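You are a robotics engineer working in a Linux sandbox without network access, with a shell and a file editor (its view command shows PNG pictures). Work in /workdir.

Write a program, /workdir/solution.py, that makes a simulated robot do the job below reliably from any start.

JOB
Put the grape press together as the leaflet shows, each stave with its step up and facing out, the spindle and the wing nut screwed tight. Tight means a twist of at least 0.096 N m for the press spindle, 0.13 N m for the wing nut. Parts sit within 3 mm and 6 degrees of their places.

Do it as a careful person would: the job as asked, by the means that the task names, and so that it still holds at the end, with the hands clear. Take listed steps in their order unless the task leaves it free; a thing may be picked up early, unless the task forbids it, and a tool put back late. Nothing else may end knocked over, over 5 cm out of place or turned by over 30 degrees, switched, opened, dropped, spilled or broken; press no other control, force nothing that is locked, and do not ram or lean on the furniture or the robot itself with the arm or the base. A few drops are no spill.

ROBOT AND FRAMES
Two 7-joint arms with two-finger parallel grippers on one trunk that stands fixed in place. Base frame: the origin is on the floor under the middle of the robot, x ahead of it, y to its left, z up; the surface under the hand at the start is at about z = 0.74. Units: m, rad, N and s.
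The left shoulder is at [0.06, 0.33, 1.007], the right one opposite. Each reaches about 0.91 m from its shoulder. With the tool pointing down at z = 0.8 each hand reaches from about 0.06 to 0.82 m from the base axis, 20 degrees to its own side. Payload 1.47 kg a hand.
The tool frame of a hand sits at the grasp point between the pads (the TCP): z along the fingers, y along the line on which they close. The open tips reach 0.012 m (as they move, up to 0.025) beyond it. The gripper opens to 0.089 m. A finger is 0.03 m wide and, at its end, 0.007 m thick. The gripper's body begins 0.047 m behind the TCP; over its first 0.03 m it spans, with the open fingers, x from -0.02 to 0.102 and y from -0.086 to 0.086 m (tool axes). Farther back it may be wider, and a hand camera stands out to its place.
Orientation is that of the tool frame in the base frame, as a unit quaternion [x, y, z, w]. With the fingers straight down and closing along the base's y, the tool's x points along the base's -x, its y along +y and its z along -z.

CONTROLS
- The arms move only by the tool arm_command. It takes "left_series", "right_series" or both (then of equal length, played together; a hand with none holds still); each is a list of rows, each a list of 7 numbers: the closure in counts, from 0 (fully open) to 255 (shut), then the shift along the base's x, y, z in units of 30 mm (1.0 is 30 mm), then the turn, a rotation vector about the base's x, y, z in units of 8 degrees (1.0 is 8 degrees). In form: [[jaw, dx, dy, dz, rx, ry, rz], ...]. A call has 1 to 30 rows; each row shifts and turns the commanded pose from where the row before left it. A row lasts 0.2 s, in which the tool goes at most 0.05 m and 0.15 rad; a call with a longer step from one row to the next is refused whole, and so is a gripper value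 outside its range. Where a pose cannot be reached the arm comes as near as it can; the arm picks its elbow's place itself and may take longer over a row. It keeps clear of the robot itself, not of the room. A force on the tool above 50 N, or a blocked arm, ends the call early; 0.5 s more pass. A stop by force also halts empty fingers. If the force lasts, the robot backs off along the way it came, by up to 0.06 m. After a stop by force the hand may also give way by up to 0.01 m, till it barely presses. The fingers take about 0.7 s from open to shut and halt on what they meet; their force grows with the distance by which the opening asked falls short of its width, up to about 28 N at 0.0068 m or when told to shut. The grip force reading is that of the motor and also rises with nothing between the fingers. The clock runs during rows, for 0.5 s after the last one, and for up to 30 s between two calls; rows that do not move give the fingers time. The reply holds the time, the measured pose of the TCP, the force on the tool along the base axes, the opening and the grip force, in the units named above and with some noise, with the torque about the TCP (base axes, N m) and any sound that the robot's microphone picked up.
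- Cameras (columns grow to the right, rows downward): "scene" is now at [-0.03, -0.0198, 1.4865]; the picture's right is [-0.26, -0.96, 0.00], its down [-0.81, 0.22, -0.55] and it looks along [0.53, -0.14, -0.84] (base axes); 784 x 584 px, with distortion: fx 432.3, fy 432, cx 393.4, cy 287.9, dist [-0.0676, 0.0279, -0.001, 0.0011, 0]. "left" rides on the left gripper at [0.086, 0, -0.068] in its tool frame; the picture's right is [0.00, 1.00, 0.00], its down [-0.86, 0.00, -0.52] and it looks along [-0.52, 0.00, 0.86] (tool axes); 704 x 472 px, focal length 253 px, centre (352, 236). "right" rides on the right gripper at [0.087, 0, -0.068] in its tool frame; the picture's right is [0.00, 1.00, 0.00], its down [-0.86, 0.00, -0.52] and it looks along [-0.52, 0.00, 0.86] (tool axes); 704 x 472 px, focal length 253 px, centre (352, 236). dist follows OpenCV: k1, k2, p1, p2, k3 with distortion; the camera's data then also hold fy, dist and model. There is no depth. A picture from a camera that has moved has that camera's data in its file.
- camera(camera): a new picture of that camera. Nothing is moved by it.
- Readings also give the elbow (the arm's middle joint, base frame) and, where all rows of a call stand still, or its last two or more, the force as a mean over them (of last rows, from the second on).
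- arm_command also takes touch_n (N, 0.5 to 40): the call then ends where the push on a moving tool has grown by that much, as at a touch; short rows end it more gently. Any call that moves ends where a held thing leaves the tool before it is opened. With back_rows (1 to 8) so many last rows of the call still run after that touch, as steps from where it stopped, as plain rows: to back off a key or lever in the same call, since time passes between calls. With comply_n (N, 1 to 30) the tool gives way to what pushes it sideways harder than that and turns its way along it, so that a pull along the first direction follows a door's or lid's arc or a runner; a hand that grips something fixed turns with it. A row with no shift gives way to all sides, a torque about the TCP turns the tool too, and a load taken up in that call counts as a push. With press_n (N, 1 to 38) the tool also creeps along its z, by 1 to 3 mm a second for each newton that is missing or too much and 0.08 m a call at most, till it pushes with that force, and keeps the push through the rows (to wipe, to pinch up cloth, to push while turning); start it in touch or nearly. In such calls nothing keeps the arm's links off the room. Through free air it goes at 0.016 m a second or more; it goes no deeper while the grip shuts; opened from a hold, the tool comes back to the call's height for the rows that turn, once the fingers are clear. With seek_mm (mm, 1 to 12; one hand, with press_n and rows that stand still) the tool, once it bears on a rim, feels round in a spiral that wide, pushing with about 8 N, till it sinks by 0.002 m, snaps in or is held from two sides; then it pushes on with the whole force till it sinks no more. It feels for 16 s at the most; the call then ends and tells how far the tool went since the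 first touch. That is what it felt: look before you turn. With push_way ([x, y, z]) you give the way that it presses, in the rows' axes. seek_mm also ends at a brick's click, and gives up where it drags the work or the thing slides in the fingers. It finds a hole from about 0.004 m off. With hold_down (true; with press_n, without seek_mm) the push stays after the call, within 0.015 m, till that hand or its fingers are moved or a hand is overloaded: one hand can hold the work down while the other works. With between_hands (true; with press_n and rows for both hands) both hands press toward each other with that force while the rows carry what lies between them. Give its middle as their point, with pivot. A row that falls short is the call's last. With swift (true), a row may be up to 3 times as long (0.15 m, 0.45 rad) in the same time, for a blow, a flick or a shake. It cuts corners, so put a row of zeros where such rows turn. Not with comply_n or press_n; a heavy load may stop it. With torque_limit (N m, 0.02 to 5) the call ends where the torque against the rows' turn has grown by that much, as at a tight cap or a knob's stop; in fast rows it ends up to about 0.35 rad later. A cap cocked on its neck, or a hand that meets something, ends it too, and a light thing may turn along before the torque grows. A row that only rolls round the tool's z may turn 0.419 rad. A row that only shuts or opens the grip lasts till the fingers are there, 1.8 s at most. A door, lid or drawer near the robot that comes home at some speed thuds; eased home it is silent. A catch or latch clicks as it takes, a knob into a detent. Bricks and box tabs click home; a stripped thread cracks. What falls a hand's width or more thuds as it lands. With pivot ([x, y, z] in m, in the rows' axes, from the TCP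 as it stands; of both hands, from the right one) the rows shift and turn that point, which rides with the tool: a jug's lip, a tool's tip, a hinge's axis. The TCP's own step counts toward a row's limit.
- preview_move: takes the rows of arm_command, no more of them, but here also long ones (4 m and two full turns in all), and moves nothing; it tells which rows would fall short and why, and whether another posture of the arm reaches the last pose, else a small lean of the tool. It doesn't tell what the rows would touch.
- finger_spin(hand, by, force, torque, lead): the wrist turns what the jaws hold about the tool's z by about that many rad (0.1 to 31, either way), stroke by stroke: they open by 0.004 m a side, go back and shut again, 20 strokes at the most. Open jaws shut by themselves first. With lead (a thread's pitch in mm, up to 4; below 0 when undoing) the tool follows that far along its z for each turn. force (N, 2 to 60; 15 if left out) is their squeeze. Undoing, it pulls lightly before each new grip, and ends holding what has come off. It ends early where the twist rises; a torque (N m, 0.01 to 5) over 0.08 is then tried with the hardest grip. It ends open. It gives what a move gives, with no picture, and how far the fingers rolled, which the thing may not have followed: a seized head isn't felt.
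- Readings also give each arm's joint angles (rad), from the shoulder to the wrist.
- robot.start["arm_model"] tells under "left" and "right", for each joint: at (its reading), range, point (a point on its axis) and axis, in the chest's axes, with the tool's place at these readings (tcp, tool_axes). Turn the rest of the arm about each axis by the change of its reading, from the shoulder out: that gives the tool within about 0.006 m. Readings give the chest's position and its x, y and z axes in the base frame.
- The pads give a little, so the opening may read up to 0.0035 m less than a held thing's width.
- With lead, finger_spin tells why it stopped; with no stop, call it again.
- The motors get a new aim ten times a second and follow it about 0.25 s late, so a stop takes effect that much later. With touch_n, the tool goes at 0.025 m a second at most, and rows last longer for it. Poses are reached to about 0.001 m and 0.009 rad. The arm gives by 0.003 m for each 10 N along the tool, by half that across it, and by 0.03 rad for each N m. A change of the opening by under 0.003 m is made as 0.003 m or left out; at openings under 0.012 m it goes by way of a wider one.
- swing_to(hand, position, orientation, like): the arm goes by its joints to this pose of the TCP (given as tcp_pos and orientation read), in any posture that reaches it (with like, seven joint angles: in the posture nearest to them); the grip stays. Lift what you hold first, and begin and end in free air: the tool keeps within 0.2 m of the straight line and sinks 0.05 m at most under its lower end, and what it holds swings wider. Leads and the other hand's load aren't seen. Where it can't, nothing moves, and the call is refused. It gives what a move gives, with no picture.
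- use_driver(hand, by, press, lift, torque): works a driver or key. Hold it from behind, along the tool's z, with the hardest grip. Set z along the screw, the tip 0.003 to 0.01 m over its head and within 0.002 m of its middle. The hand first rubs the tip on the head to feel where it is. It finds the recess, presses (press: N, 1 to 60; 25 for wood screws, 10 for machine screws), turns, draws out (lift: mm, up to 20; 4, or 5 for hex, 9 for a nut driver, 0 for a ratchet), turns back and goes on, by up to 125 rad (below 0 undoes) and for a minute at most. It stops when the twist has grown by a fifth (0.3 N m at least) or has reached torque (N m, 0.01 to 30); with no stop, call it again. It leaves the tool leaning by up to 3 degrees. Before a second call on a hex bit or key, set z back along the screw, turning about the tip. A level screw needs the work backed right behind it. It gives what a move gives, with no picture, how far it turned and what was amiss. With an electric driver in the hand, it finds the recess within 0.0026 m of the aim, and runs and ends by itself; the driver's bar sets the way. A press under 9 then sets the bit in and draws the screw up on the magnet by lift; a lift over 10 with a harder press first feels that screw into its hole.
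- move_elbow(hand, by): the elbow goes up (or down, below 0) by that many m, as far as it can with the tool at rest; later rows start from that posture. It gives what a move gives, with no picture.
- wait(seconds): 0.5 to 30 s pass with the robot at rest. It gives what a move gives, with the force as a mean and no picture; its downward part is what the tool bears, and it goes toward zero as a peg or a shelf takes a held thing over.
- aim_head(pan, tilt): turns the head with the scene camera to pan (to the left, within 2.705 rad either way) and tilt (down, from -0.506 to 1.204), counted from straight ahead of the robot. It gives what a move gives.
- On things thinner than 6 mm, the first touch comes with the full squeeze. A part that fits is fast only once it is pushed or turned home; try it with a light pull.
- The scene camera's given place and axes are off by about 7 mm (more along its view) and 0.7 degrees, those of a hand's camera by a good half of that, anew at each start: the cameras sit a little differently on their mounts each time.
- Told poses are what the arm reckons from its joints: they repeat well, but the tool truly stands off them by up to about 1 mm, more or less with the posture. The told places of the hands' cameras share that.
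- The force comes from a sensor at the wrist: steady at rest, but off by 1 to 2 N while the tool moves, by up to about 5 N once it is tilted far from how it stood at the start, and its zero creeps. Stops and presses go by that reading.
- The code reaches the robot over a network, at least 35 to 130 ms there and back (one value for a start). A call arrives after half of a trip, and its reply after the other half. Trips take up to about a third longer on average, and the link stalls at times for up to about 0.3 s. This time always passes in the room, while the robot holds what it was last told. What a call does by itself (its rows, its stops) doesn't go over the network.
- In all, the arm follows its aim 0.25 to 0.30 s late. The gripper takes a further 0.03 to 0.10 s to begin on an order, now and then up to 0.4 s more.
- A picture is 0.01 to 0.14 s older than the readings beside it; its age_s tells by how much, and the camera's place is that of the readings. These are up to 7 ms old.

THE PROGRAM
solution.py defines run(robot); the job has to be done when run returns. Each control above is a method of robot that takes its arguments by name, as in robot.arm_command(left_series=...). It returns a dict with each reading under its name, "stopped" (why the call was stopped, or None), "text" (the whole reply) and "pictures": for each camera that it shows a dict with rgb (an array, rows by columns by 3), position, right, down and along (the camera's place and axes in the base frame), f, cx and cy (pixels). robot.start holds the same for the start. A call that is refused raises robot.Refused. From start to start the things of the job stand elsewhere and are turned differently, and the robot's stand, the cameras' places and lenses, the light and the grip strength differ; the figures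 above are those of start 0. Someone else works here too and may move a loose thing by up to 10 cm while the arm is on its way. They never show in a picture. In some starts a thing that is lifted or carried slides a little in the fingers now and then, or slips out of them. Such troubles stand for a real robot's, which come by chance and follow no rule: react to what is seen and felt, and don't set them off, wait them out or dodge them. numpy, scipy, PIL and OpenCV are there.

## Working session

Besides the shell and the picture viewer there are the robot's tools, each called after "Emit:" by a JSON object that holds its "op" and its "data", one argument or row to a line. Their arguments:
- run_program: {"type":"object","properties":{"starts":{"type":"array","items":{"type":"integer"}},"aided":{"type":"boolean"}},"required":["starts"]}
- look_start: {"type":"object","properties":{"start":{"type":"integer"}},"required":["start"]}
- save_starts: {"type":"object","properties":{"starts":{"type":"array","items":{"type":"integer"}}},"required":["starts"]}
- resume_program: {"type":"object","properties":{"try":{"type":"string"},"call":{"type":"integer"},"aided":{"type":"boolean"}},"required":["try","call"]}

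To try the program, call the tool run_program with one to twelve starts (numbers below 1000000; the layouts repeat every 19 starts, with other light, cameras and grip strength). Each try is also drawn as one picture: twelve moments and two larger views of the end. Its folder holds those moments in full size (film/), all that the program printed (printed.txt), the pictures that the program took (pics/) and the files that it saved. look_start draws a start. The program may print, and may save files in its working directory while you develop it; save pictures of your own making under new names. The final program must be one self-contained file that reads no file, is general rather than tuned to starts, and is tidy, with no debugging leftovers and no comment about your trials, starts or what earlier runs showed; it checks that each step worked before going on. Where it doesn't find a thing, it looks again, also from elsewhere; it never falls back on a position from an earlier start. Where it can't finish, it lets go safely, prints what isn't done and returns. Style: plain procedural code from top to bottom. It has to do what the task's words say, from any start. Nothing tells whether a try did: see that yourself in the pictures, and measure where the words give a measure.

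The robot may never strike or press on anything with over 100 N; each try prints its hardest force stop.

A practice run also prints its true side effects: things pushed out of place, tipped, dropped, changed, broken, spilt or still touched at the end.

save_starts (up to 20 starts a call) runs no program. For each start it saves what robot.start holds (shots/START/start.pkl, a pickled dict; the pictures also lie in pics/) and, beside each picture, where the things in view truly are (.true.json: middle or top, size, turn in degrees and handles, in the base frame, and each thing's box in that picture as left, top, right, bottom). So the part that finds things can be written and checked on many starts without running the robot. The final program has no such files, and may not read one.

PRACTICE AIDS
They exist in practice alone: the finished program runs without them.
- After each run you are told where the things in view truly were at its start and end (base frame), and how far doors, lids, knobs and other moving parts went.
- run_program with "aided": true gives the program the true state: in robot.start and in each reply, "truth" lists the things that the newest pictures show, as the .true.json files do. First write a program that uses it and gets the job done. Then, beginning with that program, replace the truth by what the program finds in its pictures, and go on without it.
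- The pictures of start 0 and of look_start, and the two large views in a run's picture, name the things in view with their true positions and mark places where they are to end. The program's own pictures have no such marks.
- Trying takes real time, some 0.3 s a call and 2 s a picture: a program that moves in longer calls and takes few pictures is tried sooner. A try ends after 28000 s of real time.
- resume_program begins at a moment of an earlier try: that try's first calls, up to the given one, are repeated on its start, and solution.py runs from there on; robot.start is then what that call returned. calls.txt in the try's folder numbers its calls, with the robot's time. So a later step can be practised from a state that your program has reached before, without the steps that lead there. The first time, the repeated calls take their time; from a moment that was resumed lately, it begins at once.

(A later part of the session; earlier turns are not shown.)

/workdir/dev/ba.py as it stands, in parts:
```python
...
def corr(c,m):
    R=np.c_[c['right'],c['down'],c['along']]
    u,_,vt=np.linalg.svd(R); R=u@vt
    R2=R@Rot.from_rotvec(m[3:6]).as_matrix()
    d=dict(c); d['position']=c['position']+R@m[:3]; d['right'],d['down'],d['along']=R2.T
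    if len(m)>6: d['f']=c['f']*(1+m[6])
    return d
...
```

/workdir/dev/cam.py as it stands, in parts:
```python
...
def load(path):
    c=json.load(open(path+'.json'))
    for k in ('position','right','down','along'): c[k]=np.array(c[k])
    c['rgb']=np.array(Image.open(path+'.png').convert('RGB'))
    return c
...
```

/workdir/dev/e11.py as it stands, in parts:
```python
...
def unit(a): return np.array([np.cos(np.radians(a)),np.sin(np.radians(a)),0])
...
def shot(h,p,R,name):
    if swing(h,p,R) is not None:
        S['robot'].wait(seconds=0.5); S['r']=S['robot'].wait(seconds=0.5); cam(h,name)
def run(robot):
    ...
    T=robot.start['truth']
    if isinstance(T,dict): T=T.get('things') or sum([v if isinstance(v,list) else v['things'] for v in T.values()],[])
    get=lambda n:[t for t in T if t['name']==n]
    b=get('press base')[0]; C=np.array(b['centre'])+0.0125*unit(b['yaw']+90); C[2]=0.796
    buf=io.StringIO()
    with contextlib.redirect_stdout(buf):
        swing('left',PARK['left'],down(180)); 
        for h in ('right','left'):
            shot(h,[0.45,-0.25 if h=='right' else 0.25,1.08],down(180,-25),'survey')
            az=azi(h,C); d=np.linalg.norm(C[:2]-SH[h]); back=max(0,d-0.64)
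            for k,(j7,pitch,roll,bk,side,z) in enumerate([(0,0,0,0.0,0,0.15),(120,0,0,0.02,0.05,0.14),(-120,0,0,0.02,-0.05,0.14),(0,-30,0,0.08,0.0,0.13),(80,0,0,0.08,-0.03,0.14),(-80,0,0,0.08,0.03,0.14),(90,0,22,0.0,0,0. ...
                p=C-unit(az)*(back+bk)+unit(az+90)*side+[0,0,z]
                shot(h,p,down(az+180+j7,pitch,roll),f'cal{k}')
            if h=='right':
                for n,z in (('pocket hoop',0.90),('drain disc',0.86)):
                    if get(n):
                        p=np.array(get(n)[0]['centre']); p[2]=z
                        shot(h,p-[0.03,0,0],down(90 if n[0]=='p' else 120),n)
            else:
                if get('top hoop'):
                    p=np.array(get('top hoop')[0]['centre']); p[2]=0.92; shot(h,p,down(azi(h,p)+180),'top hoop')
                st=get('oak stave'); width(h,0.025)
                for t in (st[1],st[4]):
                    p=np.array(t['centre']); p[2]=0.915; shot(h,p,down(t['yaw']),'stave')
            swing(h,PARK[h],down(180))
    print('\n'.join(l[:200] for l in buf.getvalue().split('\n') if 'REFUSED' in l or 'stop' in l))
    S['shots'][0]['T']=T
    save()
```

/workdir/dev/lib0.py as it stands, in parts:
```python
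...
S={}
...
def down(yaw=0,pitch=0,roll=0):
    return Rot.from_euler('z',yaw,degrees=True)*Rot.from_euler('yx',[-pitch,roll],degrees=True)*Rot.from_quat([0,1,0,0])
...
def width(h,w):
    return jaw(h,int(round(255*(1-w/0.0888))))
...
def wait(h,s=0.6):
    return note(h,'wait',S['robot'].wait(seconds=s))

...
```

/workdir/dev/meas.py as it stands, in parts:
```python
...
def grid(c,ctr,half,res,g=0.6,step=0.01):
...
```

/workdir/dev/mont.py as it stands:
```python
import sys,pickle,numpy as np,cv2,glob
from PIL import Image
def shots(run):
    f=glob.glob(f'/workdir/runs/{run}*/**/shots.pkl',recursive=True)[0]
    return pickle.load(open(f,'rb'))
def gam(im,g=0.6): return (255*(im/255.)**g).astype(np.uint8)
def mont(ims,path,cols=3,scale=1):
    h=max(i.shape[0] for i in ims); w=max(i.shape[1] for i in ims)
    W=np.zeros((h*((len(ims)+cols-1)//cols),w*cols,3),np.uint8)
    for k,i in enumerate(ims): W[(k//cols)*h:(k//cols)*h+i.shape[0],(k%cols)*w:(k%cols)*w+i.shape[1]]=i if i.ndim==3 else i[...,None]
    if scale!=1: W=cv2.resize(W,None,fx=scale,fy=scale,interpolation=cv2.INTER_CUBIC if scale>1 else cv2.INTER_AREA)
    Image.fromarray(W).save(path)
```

Emit:
{"op": "run_program", "data": {
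  "starts": [19,21],
  "aided": true
}}

```text
start 19: the program ran to its end; ended at 142 s after 96 calls; force stops 0; side effects: none; picture: runs/013_start19/film.png
truly, at the start (base frame, m): press base middle [0.499, -0.19, 0.774], turned -90.0 degrees; drain disc middle [0.357, -0.57, 0.748], turned 14.0 degrees; pocket hoop middle [0.545, -0.44, 0.751], turned -90.0 degrees; oak stave middle [0.539, 0.227, 0.798], turned -92.0 degrees; oak stave middle [0.538, 0.177, 0.798], turned -92.0 degrees; oak stave middle [0.536, 0.127, 0.798], turned -92.0 degrees; oak stave middle [0.534, 0.077, 0.798], turned -92.0 degrees; oak stave middle [0.532, 0.027, 0.798], turned -92.0 degrees; oak stave middle [0.53, -0.023, 0.798], turned -92.0 degrees; oak stave middle [0.599, 0.225, 0.798], turned -92.0 degrees; oak stave middle [0.598, 0.175, 0.798], turned -92.0 degrees; oak stave middle [0.596, 0.125, 0.798], turned -92.0 degrees; oak stave middle [0.594, 0.075, 0.798], turned -92.0 degrees; oak stave middle [0.592, 0.025, 0.798], turned -92.0 degrees; oak stave middle [0.59, -0.025, 0.798], turned -92.0 degrees; top hoop middle [0.373, 0.066, 0.75], turned -82.0 degrees
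truly, at the end (base frame, m): press base middle [0.499, -0.19, 0.774], turned -90.0 degrees; drain disc middle [0.357, -0.57, 0.748], turned 14.0 degrees; pocket hoop middle [0.545, -0.44, 0.751], turned -90.0 degrees; oak stave middle [0.539, 0.227, 0.798], turned -92.0 degrees; oak stave middle [0.538, 0.177, 0.798], turned -92.0 degrees; oak stave middle [0.536, 0.127, 0.798], turned -92.0 degrees; oak stave middle [0.534, 0.077, 0.798], turned -92.0 degrees; oak stave middle [0.532, 0.027, 0.798], turned -92.0 degrees; oak stave middle [0.53, -0.023, 0.798], turned -92.0 degrees; oak stave middle [0.599, 0.225, 0.798], turned -92.0 degrees; oak stave middle [0.598, 0.175, 0.798], turned -92.0 degrees; oak stave middle [0.596, 0.125, 0.798], turned -92.0 degrees; oak stave middle [0.594, 0.075, 0.798], turned -92.0 degrees; oak stave middle [0.592, 0.025, 0.798], turned -92.0 degrees; oak stave middle [0.59, -0.025, 0.798], turned -92.0 degrees; top hoop middle [0.373, 0.066, 0.75], turned -82.0 degrees

start 21: the program ran to its end; ended at 138 s after 96 calls; force stops 0; side effects: none; picture: runs/013_start21/film.png
truly, at the start (base frame, m): press base middle [0.599, -0.14, 0.774], turned -90.0 degrees; drain disc middle [0.44, -0.535, 0.748], turned 143.0 degrees; pocket hoop middle [0.635, -0.397, 0.751], turned -88.0 degrees; oak stave middle [0.654, 0.297, 0.798], turned -91.0 degrees; oak stave middle [0.653, 0.247, 0.798], turned -91.0 degrees; oak stave middle [0.652, 0.197, 0.798], turned -91.0 degrees; oak stave middle [0.651, 0.147, 0.798], turned -91.0 degrees; oak stave middle [0.649, 0.097, 0.798], turned -91.0 degrees; oak stave middle [0.648, 0.047, 0.798], turned -91.0 degrees; oak stave middle [0.714, 0.296, 0.798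], turned -91.0 degrees; oak stave middle [0.713, 0.246, 0.798], turned -91.0 degrees; oak stave middle [0.712, 0.196, 0.798], turned -91.0 degrees; oak stave middle [0.71, 0.146, 0.798], turned -91.0 degrees; oak stave middle [0.709, 0.096, 0.798], turned -91.0 degrees; oak stave middle [0.708, 0.046, 0.798], turned -91.0 degrees; top hoop middle [0.5, 0.098, 0.75], turned -99.0 degrees
truly, at the end (base frame, m): press base middle [0.599, -0.14, 0.774], turned -90.0 degrees; drain disc middle [0.44, -0.535, 0.748], turned 143.0 degrees; pocket hoop middle [0.635, -0.397, 0.751], turned -88.0 degrees; oak stave middle [0.654, 0.297, 0.798], turned -91.0 degrees; oak stave middle [0.653, 0.247, 0.798], turned -91.0 degrees; oak stave middle [0.652, 0.197, 0.798], turned -91.0 degrees; oak stave middle [0.651, 0.147, 0.798], turned -91.0 degrees; oak stave middle [0.649, 0.097, 0.798], turned -91.0 degrees; oak stave middle [0.648, 0.047, 0.798], turned -91.0 degrees; oak stave middle [0.714, 0.296, 0.798], turned -91.0 degrees; oak stave middle [0.713, 0.246, 0.798], turned -91.0 degrees; oak stave middle [0.712, 0.196, 0.798], turned -91.0 degrees; oak stave middle [0.71, 0.146, 0.798], turned -91.0 degrees; oak stave middle [0.709, 0.096, 0.798], turned -91.0 degrees; oak stave middle [0.708, 0.046, 0.798], turned -91.0 degrees; top hoop middle [0.5, 0.098, 0.75], turned -99.0 degrees
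```

```bash
cd /workdir; ls runs/013_start21 runs/013_start21/pics | head -30; cat runs/013_start21/pics/*2_right.json | head -40; python3 -c "
import sys; sys.path.insert(0,'dev')
from mont import *
s=shots('013_start21'); mont([gam(c['rgb'],0.7) for c in s],'pics/a.png',5,0.55); print([c['name'] for c in s]); print({k:v for k,v in s[0].items() if k not in ('rgb','truth','T')})"
```

```text
runs/013_start21:
calls.txt
film
film.png
pics
printed.txt
shots.pkl
solution.py

runs/013_start21/pics:
000_left.json
000_left.png
000_right.json
000_right.png
000_scene.json
000_scene.png
006_right.json
006_right.png
011_right.json
011_right.png
016_right.json
016_right.png
021_right.json
021_right.png
026_right.json
026_right.png
031_right.json
031_right.png
036_right.json
036_right.png
['survey', 'cal0', 'cal1', 'cal2', 'cal3', 'cal4', 'cal5', 'cal6', 'cal7', 'pocket hoop', 'drain disc', 'survey', 'cal0', 'cal1', 'cal2', 'cal3', 'cal4', 'cal5', 'cal6', 'cal7', 'top hoop', 'stave', 'stave']
{'position': array([ 0.5006, -0.2499,  1.1782]), 'right': array([ 1.3e-03, -1.0e+00,  9.0e-04]), 'down': array([-0.9941, -0.0012,  0.1083]), 'along': array([-0.1083, -0.001 , -0.9941]), 'f': 252.8, 'cx': 352.0, 'cy': 236.0, 'age_s': 0.084, 'name': 'survey', 'hand': 'right', 'tcp': [0.4504, -0.2502, 1.0797], 'quat': [0.976, 0.001, 0.217, 0.0], 'q': [0.244, -0.604, 0.005, 2.412, -0.127, 0.915, 0.305], 'w': 0.0887}cat: 'runs/013_start21/pics/*2_right.json': No such file or directory
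```

View /workdir/pics/a.png

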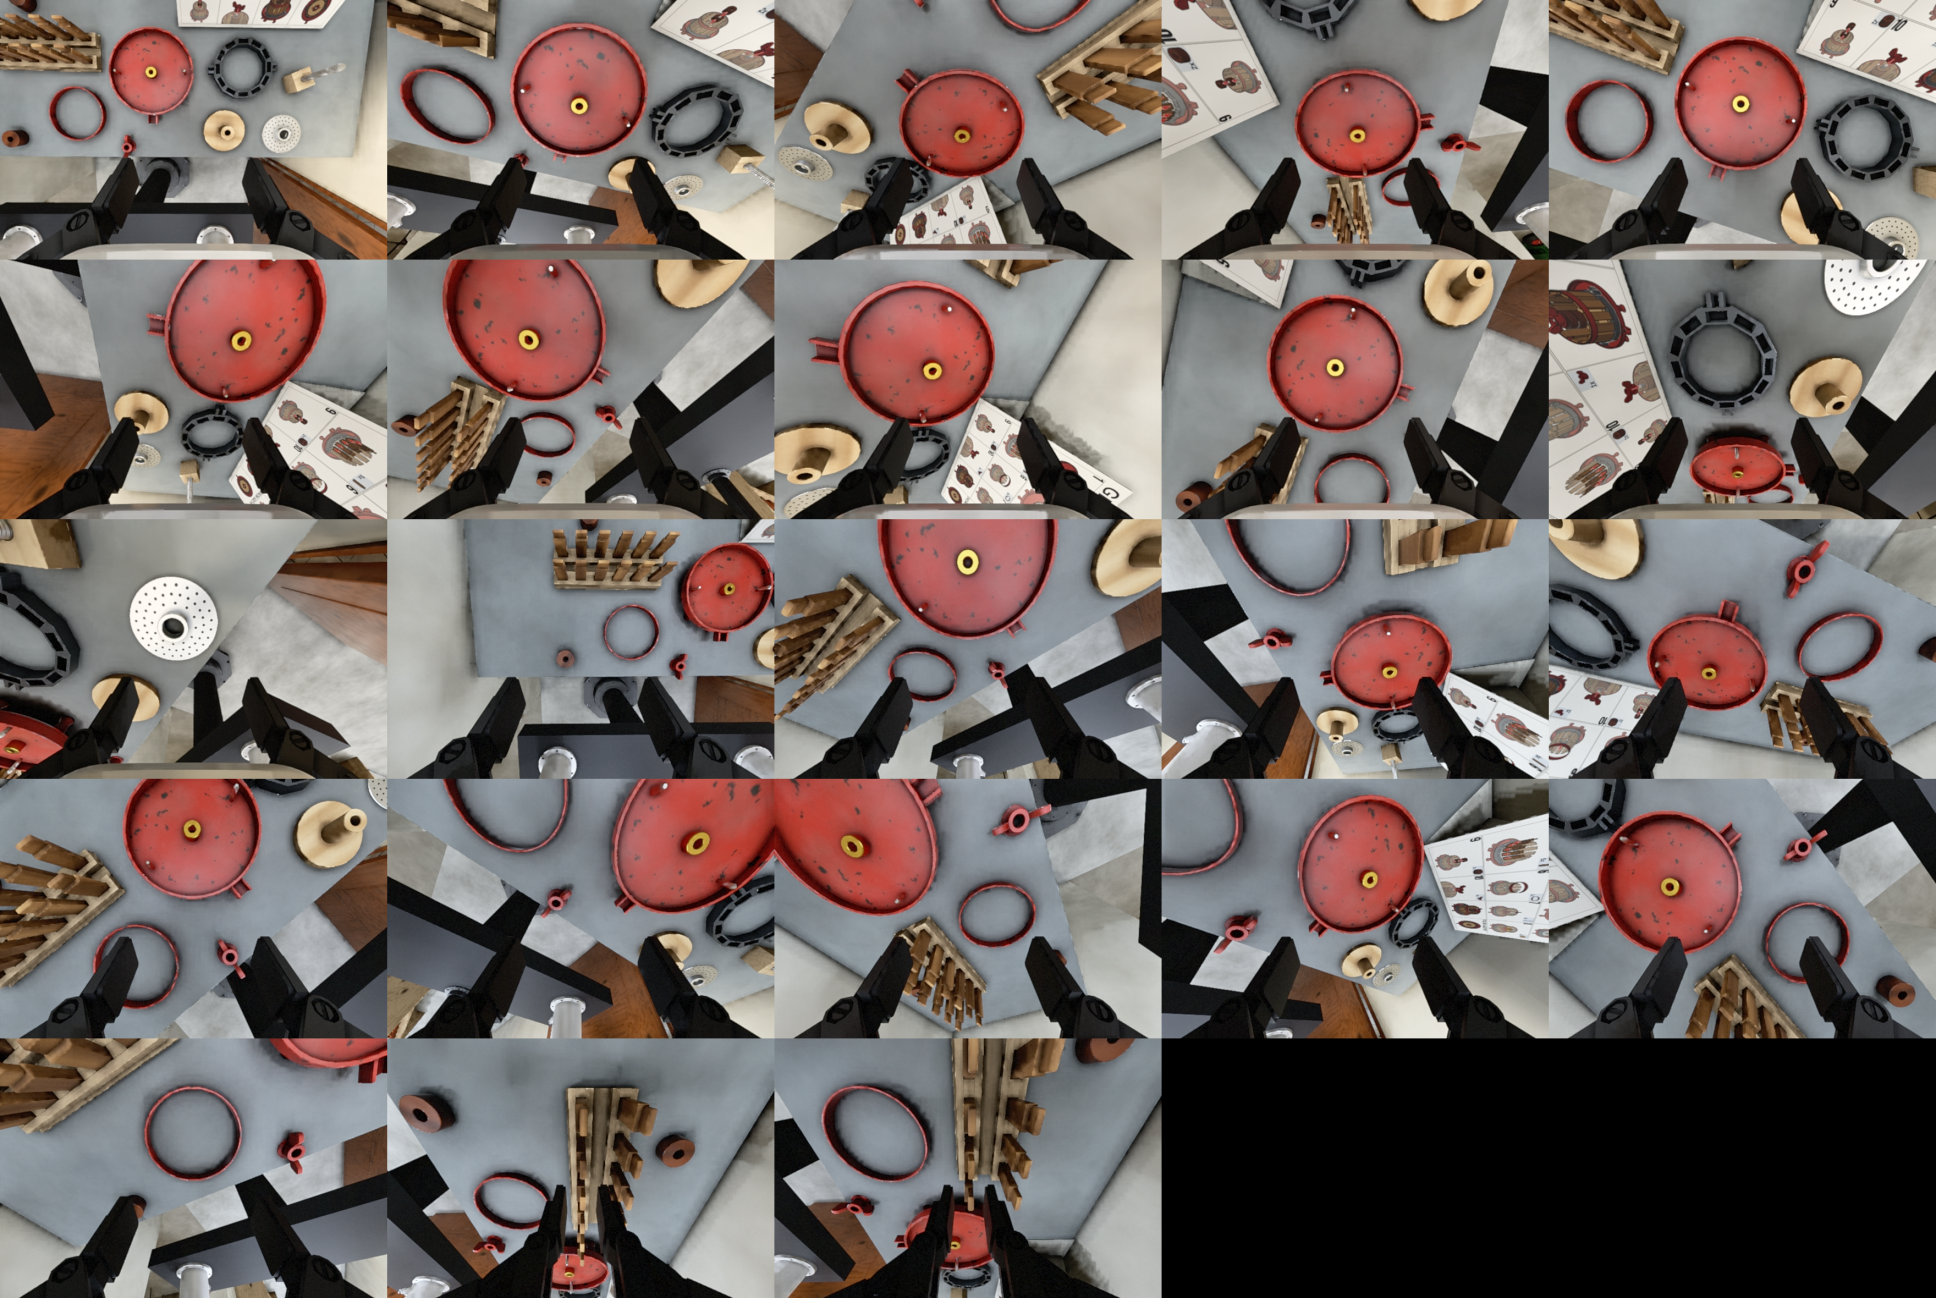

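```bash
cd /workdir; python3 - <<'EOF'
s=open('dev/e11.py').read()
s=s.replace("[0.45,-0.25 if h=='right' else 0.25,1.08]","[0.52,-0.28 if h=='right' else 0.22,1.08]")
s=s.replace("""                st=get('oak stave'); width(h,0.025)
                for t in (st[1],st[4]):
                    p=np.array(t['centre']); p[2]=0.915; shot(h,p,down(t['yaw']),'stave')
""","""                st=get('oak stave'); rc=np.mean([t['centre'] for t in st],0); y=st[0]['yaw']; rc[2]=0.96
                shot(h,rc-unit(y+90)*0.03,down(y-90,-25),'rackA')
                shot(h,rc-unit(y+90)*0.05+[0,0,0.0],down(y+35),'rackB')
                width(h,0.03)
                for t in (st[1],st[4]):
                    p=np.array(t['centre']); p[2]=0.90; shot(h,p,down(t['yaw']),'stave')
""")
s=s.replace("S['robot'].wait(seconds=0.5); S['r']=","S['r']=")
open('dev/e11.py','w').write(s)
EOF
cat dev/lib0.py dev/e11.py > solution.py; python3 -c "
import sys; sys.path.insert(0,'dev')
from mont import *
s=shots('013_start21'); t=shots('013_start19'); mont([gam(c['rgb'][90:340,230:480],0.7) for c in s[-2:]+t[-2:]],'pics/a.png',4,2)"
```

```text
(no output)
```

View /workdir/pics/a.png

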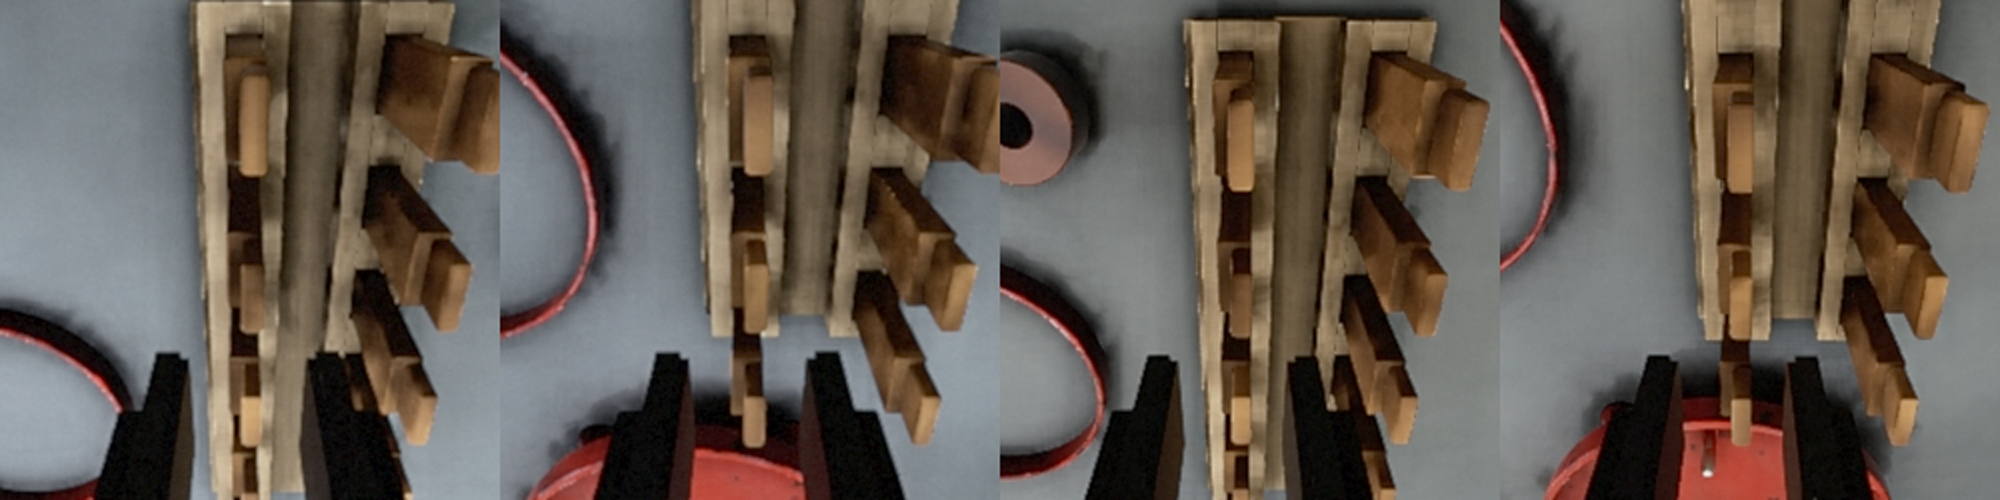

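Emit:
{"op": "run_program", "data": {
  "starts": [0,9,26,30,35,41],
  "aided": true
}}

```text
start 0: the program ran to its end; ended at 117 s after 79 calls; force stops 0; side effects: none; picture: runs/014_start0/film.png
truly, at the start (base frame, m): press base middle [0.499, -0.19, 0.774], turned -90.0 degrees; drain disc middle [0.357, -0.57, 0.748], turned 14.0 degrees; pocket hoop middle [0.545, -0.44, 0.751], turned -90.0 degrees; oak stave middle [0.539, 0.227, 0.798], turned -92.0 degrees; oak stave middle [0.538, 0.177, 0.798], turned -92.0 degrees; oak stave middle [0.536, 0.127, 0.798], turned -92.0 degrees; oak stave middle [0.534, 0.077, 0.798], turned -92.0 degrees; oak stave middle [0.532, 0.027, 0.798], turned -92.0 degrees; oak stave middle [0.53, -0.023, 0.798], turned -92.0 degrees; oak stave middle [0.599, 0.225, 0.798], turned -92.0 degrees; oak stave middle [0.598, 0.175, 0.798], turned -92.0 degrees; oak stave middle [0.596, 0.125, 0.798], turned -92.0 degrees; oak stave middle [0.594, 0.075, 0.798], turned -92.0 degrees; oak stave middle [0.592, 0.025, 0.798], turned -92.0 degrees; oak stave middle [0.59, -0.025, 0.798], turned -92.0 degrees; top hoop middle [0.373, 0.066, 0.75], turned -82.0 degrees
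truly, at the end (base frame, m): press base middle [0.499, -0.19, 0.774], turned -90.0 degrees; drain disc middle [0.357, -0.57, 0.748], turned 14.0 degrees; pocket hoop middle [0.545, -0.44, 0.751], turned -90.0 degrees; oak stave middle [0.539, 0.227, 0.798], turned -92.0 degrees; oak stave middle [0.538, 0.177, 0.798], turned -92.0 degrees; oak stave middle [0.536, 0.127, 0.798], turned -92.0 degrees; oak stave middle [0.534, 0.077, 0.798], turned -92.0 degrees; oak stave middle [0.532, 0.027, 0.798], turned -92.0 degrees; oak stave middle [0.53, -0.023, 0.798], turned -92.0 degrees; oak stave middle [0.599, 0.225, 0.798], turned -92.0 degrees; oak stave middle [0.598, 0.175, 0.798], turned -92.0 degrees; oak stave middle [0.596, 0.125, 0.798], turned -92.0 degrees; oak stave middle [0.594, 0.075, 0.798], turned -92.0 degrees; oak stave middle [0.592, 0.025, 0.798], turned -92.0 degrees; oak stave middle [0.59, -0.025, 0.798], turned -92.0 degrees; top hoop middle [0.373, 0.066, 0.75], turned -82.0 degrees

start 9: the program ran to its end; ended at 119 s after 79 calls; force stops 0; side effects: none; picture: runs/014_start9/film.png
truly, at the start (base frame, m): press base middle [0.45, -0.04, 0.774], turned -90.0 degrees; drain disc middle [0.303, -0.402, 0.748], turned -97.0 degrees; pocket hoop middle [0.486, -0.3, 0.751], turned -89.0 degrees; oak stave middle [0.617, 0.386, 0.798], turned -100.0 degrees; oak stave middle [0.608, 0.337, 0.798], turned -100.0 degrees; oak stave middle [0.599, 0.287, 0.798], turned -100.0 degrees; oak stave middle [0.59, 0.238, 0.798], turned -100.0 degrees; oak stave middle [0.581, 0.189, 0.798], turned -100.0 degrees; oak stave middle [0.572, 0.14, 0.798], turned -100.0 degrees; oak stave middle [0.676, 0.375, 0.798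], turned -100.0 degrees; oak stave middle [0.667, 0.326, 0.798], turned -100.0 degrees; oak stave middle [0.658, 0.277, 0.798], turned -100.0 degrees; oak stave middle [0.649, 0.227, 0.798], turned -100.0 degrees; oak stave middle [0.64, 0.178, 0.798], turned -100.0 degrees; oak stave middle [0.631, 0.129, 0.798], turned -100.0 degrees; top hoop middle [0.437, 0.186, 0.75], turned -85.0 degrees
truly, at the end (base frame, m): press base middle [0.45, -0.04, 0.774], turned -90.0 degrees; drain disc middle [0.303, -0.402, 0.748], turned -97.0 degrees; pocket hoop middle [0.486, -0.3, 0.751], turned -89.0 degrees; oak stave middle [0.617, 0.386, 0.798], turned -100.0 degrees; oak stave middle [0.608, 0.337, 0.798], turned -100.0 degrees; oak stave middle [0.599, 0.287, 0.798], turned -100.0 degrees; oak stave middle [0.59, 0.238, 0.798], turned -100.0 degrees; oak stave middle [0.581, 0.189, 0.798], turned -100.0 degrees; oak stave middle [0.572, 0.14, 0.798], turned -100.0 degrees; oak stave middle [0.676, 0.375, 0.798], turned -100.0 degrees; oak stave middle [0.667, 0.326, 0.798], turned -100.0 degrees; oak stave middle [0.658, 0.277, 0.798], turned -100.0 degrees; oak stave middle [0.649, 0.227, 0.798], turned -100.0 degrees; oak stave middle [0.64, 0.178, 0.798], turned -100.0 degrees; oak stave middle [0.631, 0.129, 0.798], turned -100.0 degrees; top hoop middle [0.437, 0.186, 0.75], turned -85.0 degrees

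start 26: the program ran to its end; ended at 119 s after 79 calls; force stops 0; side effects: none; picture: runs/014_start26/film.png
truly, at the start (base frame, m): press base middle [0.549, -0.09, 0.774], turned -90.0 degrees; drain disc middle [0.41, -0.57, 0.748], turned 0.0 degrees; pocket hoop middle [0.595, -0.324, 0.751], turned -90.0 degrees; oak stave middle [0.685, 0.35, 0.798], turned -100.0 degrees; oak stave middle [0.676, 0.3, 0.798], turned -100.0 degrees; oak stave middle [0.667, 0.251, 0.798], turned -100.0 degrees; oak stave middle [0.658, 0.202, 0.798], turned -100.0 degrees; oak stave middle [0.649, 0.153, 0.798], turned -100.0 degrees; oak stave middle [0.64, 0.104, 0.798], turned -100.0 degrees; oak stave middle [0.744, 0.339, 0.798], turned -100.0 degrees; oak stave middle [0.735, 0.29, 0.798], turned -100.0 degrees; oak stave middle [0.726, 0.24, 0.798], turned -100.0 degrees; oak stave middle [0.717, 0.191, 0.798], turned -100.0 degrees; oak stave middle [0.708, 0.142, 0.798], turned -100.0 degrees; oak stave middle [0.699, 0.093, 0.798], turned -100.0 degrees; top hoop middle [0.509, 0.133, 0.75], turned 174.0 degrees
truly, at the end (base frame, m): press base middle [0.549, -0.09, 0.774], turned -90.0 degrees; drain disc middle [0.41, -0.57, 0.748], turned 0.0 degrees; pocket hoop middle [0.595, -0.324, 0.751], turned -90.0 degrees; oak stave middle [0.685, 0.35, 0.798], turned -100.0 degrees; oak stave middle [0.676, 0.3, 0.798], turned -100.0 degrees; oak stave middle [0.667, 0.251, 0.798], turned -100.0 degrees; oak stave middle [0.658, 0.202, 0.798], turned -100.0 degrees; oak stave middle [0.649, 0.153, 0.798], turned -100.0 degrees; oak stave middle [0.64, 0.104, 0.798], turned -100.0 degrees; oak stave middle [0.744, 0.339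, 0.798], turned -100.0 degrees; oak stave middle [0.735, 0.29, 0.798], turned -100.0 degrees; oak stave middle [0.726, 0.24, 0.798], turned -100.0 degrees; oak stave middle [0.717, 0.191, 0.798], turned -100.0 degrees; oak stave middle [0.708, 0.142, 0.798], turned -100.0 degrees; oak stave middle [0.699, 0.093, 0.798], turned -100.0 degrees; top hoop middle [0.509, 0.133, 0.75], turned 174.0 degrees

start 30: the program ran to its end; ended at 121 s after 79 calls; force stops 0; side effects: none; picture: runs/014_start30/film.png
truly, at the start (base frame, m): press base middle [0.499, -0.04, 0.774], turned -90.0 degrees; drain disc middle [0.349, -0.401, 0.748], turned 85.0 degrees; pocket hoop middle [0.535, -0.297, 0.751], turned -93.0 degrees; oak stave middle [0.6, 0.413, 0.798], turned -103.0 degrees; oak stave middle [0.588, 0.364, 0.798], turned -103.0 degrees; oak stave middle [0.577, 0.315, 0.798], turned -103.0 degrees; oak stave middle [0.565, 0.267, 0.798], turned -103.0 degrees; oak stave middle [0.554, 0.218, 0.798], turned -103.0 degrees; oak stave middle [0.542, 0.169, 0.798], turned -103.0 degrees; oak stave middle [0.658, 0.399, 0.798], turned -103.0 degrees; oak stave middle [0.647, 0.35, 0.798], turned -103.0 degrees; oak stave middle [0.635, 0.302, 0.798], turned -103.0 degrees; oak stave middle [0.624, 0.253, 0.798], turned -103.0 degrees; oak stave middle [0.612, 0.204, 0.798], turned -103.0 degrees; oak stave middle [0.601, 0.156, 0.798], turned -103.0 degrees; top hoop middle [0.392, 0.186, 0.75], turned 3.0 degrees
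truly, at the end (base frame, m): press base middle [0.499, -0.04, 0.774], turned -90.0 degrees; drain disc middle [0.349, -0.401, 0.748], turned 85.0 degrees; pocket hoop middle [0.535, -0.297, 0.751], turned -93.0 degrees; oak stave middle [0.6, 0.413, 0.798], turned -103.0 degrees; oak stave middle [0.588, 0.364, 0.798], turned -103.0 degrees; oak stave middle [0.577, 0.315, 0.798], turned -103.0 degrees; oak stave middle [0.565, 0.267, 0.798], turned -103.0 degrees; oak stave middle [0.554, 0.218, 0.798], turned -103.0 degrees; oak stave middle [0.542, 0.169, 0.798], turned -103.0 degrees; oak stave middle [0.658, 0.399, 0.798], turned -103.0 degrees; oak stave middle [0.647, 0.35, 0.798], turned -103.0 degrees; oak stave middle [0.635, 0.302, 0.798], turned -103.0 degrees; oak stave middle [0.624, 0.253, 0.798], turned -103.0 degrees; oak stave middle [0.612, 0.204, 0.798], turned -103.0 degrees; oak stave middle [0.601, 0.156, 0.798], turned -103.0 degrees; top hoop middle [0.392, 0.186, 0.75], turned 3.0 degrees

start 35: the program ran to its end; ended at 119 s after 79 calls; force stops 0; side effects: none; picture: runs/014_start35/film.png
truly, at the start (base frame, m): press base middle [0.599, -0.04, 0.774], turned -90.0 degrees; drain disc middle [0.556, -0.49, 0.748], turned 42.0 degrees; pocket hoop middle [0.641, -0.28, 0.751], turned -87.0 degrees; oak stave middle [0.632, 0.402, 0.798], turned -93.0 degrees; oak stave middle [0.629, 0.352, 0.798], turned -93.0 degrees; oak stave middle [0.627, 0.302, 0.798], turned -93.0 degrees; oak stave middle [0.625, 0.252, 0.798], turned -93.0 degrees; oak stave middle [0.622, 0.202, 0.798], turned -93.0 degrees; oak stave middle [0.62, 0.152, 0.798], turned -93.0 degrees; oak stave middle [0.692, 0.399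, 0.798], turned -93.0 degrees; oak stave middle [0.689, 0.349, 0.798], turned -93.0 degrees; oak stave middle [0.687, 0.299, 0.798], turned -93.0 degrees; oak stave middle [0.685, 0.249, 0.798], turned -93.0 degrees; oak stave middle [0.682, 0.199, 0.798], turned -93.0 degrees; oak stave middle [0.68, 0.149, 0.798], turned -93.0 degrees; top hoop middle [0.477, 0.238, 0.75], turned -178.0 degrees
truly, at the end (base frame, m): press base middle [0.599, -0.04, 0.774], turned -90.0 degrees; drain disc middle [0.556, -0.49, 0.748], turned 42.0 degrees; pocket hoop middle [0.641, -0.28, 0.751], turned -87.0 degrees; oak stave middle [0.632, 0.402, 0.798], turned -93.0 degrees; oak stave middle [0.629, 0.352, 0.798], turned -93.0 degrees; oak stave middle [0.627, 0.302, 0.798], turned -93.0 degrees; oak stave middle [0.625, 0.252, 0.798], turned -93.0 degrees; oak stave middle [0.622, 0.202, 0.798], turned -93.0 degrees; oak stave middle [0.62, 0.152, 0.798], turned -93.0 degrees; oak stave middle [0.692, 0.399, 0.798], turned -93.0 degrees; oak stave middle [0.689, 0.349, 0.798], turned -93.0 degrees; oak stave middle [0.687, 0.299, 0.798], turned -93.0 degrees; oak stave middle [0.685, 0.249, 0.798], turned -93.0 degrees; oak stave middle [0.682, 0.199, 0.798], turned -93.0 degrees; oak stave middle [0.68, 0.149, 0.798], turned -93.0 degrees; top hoop middle [0.477, 0.238, 0.75], turned -178.0 degrees

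start 41: the program ran to its end; ended at 119 s after 79 calls; force stops 0; side effects: none; picture: runs/014_start41/film.png
truly, at the start (base frame, m): press base middle [0.48, -0.041, 0.774], turned -87.0 degrees; drain disc middle [0.382, -0.509, 0.748], turned 96.0 degrees; pocket hoop middle [0.536, -0.288, 0.751], turned -91.0 degrees; oak stave middle [0.535, 0.355, 0.798], turned -67.0 degrees; oak stave middle [0.555, 0.309, 0.798], turned -67.0 degrees; oak stave middle [0.574, 0.263, 0.798], turned -67.0 degrees; oak stave middle [0.594, 0.217, 0.798], turned -67.0 degrees; oak stave middle [0.614, 0.171, 0.798], turned -67.0 degrees; oak stave middle [0.634, 0.125, 0.798], turned -67.0 degrees; oak stave middle [0.59, 0.378, 0.798], turned -67.0 degrees; oak stave middle [0.61, 0.333, 0.798], turned -67.0 degrees; oak stave middle [0.629, 0.287, 0.798], turned -67.0 degrees; oak stave middle [0.649, 0.241, 0.798], turned -67.0 degrees; oak stave middle [0.669, 0.195, 0.798], turned -67.0 degrees; oak stave middle [0.689, 0.149, 0.798], turned -67.0 degrees; top hoop middle [0.393, 0.192, 0.75], turned -89.0 degrees
truly, at the end (base frame, m): press base middle [0.48, -0.041, 0.774], turned -87.0 degrees; drain disc middle [0.382, -0.509, 0.748], turned 96.0 degrees; pocket hoop middle [0.536, -0.288, 0.751], turned -91.0 degrees; oak stave middle [0.535, 0.355, 0.798], turned -67.0 degrees; oak stave middle [0.555, 0.309, 0.798], turned -67.0 degrees; oak stave middle [0.574, 0.263, 0.798], turned -67.0 degrees; oak stave middle [0.594, 0.217, 0.798], turned -67.0 degrees; oak stave middle [0.614, 0.171, 0.798], turned -67.0 degrees; oak stave middle [0.634, 0.125, 0.798], turned -67.0 degrees; oak stave middle [0.59, 0.378, 0.798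], turned -67.0 degrees; oak stave middle [0.61, 0.333, 0.798], turned -67.0 degrees; oak stave middle [0.629, 0.287, 0.798], turned -67.0 degrees; oak stave middle [0.649, 0.241, 0.798], turned -67.0 degrees; oak stave middle [0.669, 0.195, 0.798], turned -67.0 degrees; oak stave middle [0.689, 0.149, 0.798], turned -67.0 degrees; top hoop middle [0.393, 0.192, 0.75], turned -89.0 degrees
```

```bash
cd /workdir; python3 -c "
import sys; sys.path.insert(0,'dev')
from meas import *
s=shots('014_start0'); m=pickle.load(open('dev/m0.pkl','rb'))
c=corr(s[4],m['right']); d=corr(shots('014_start26')[4],np.zeros(6))
a=grid(c,[0.5124,-0.190,0.796],0.15,0.0003,0.7); b=grid(d,[0.5615,-0.09,0.796],0.15,0.0003,0.7)
mont([a,b],'pics/a.png',2)"
```

```text
(no output)
```

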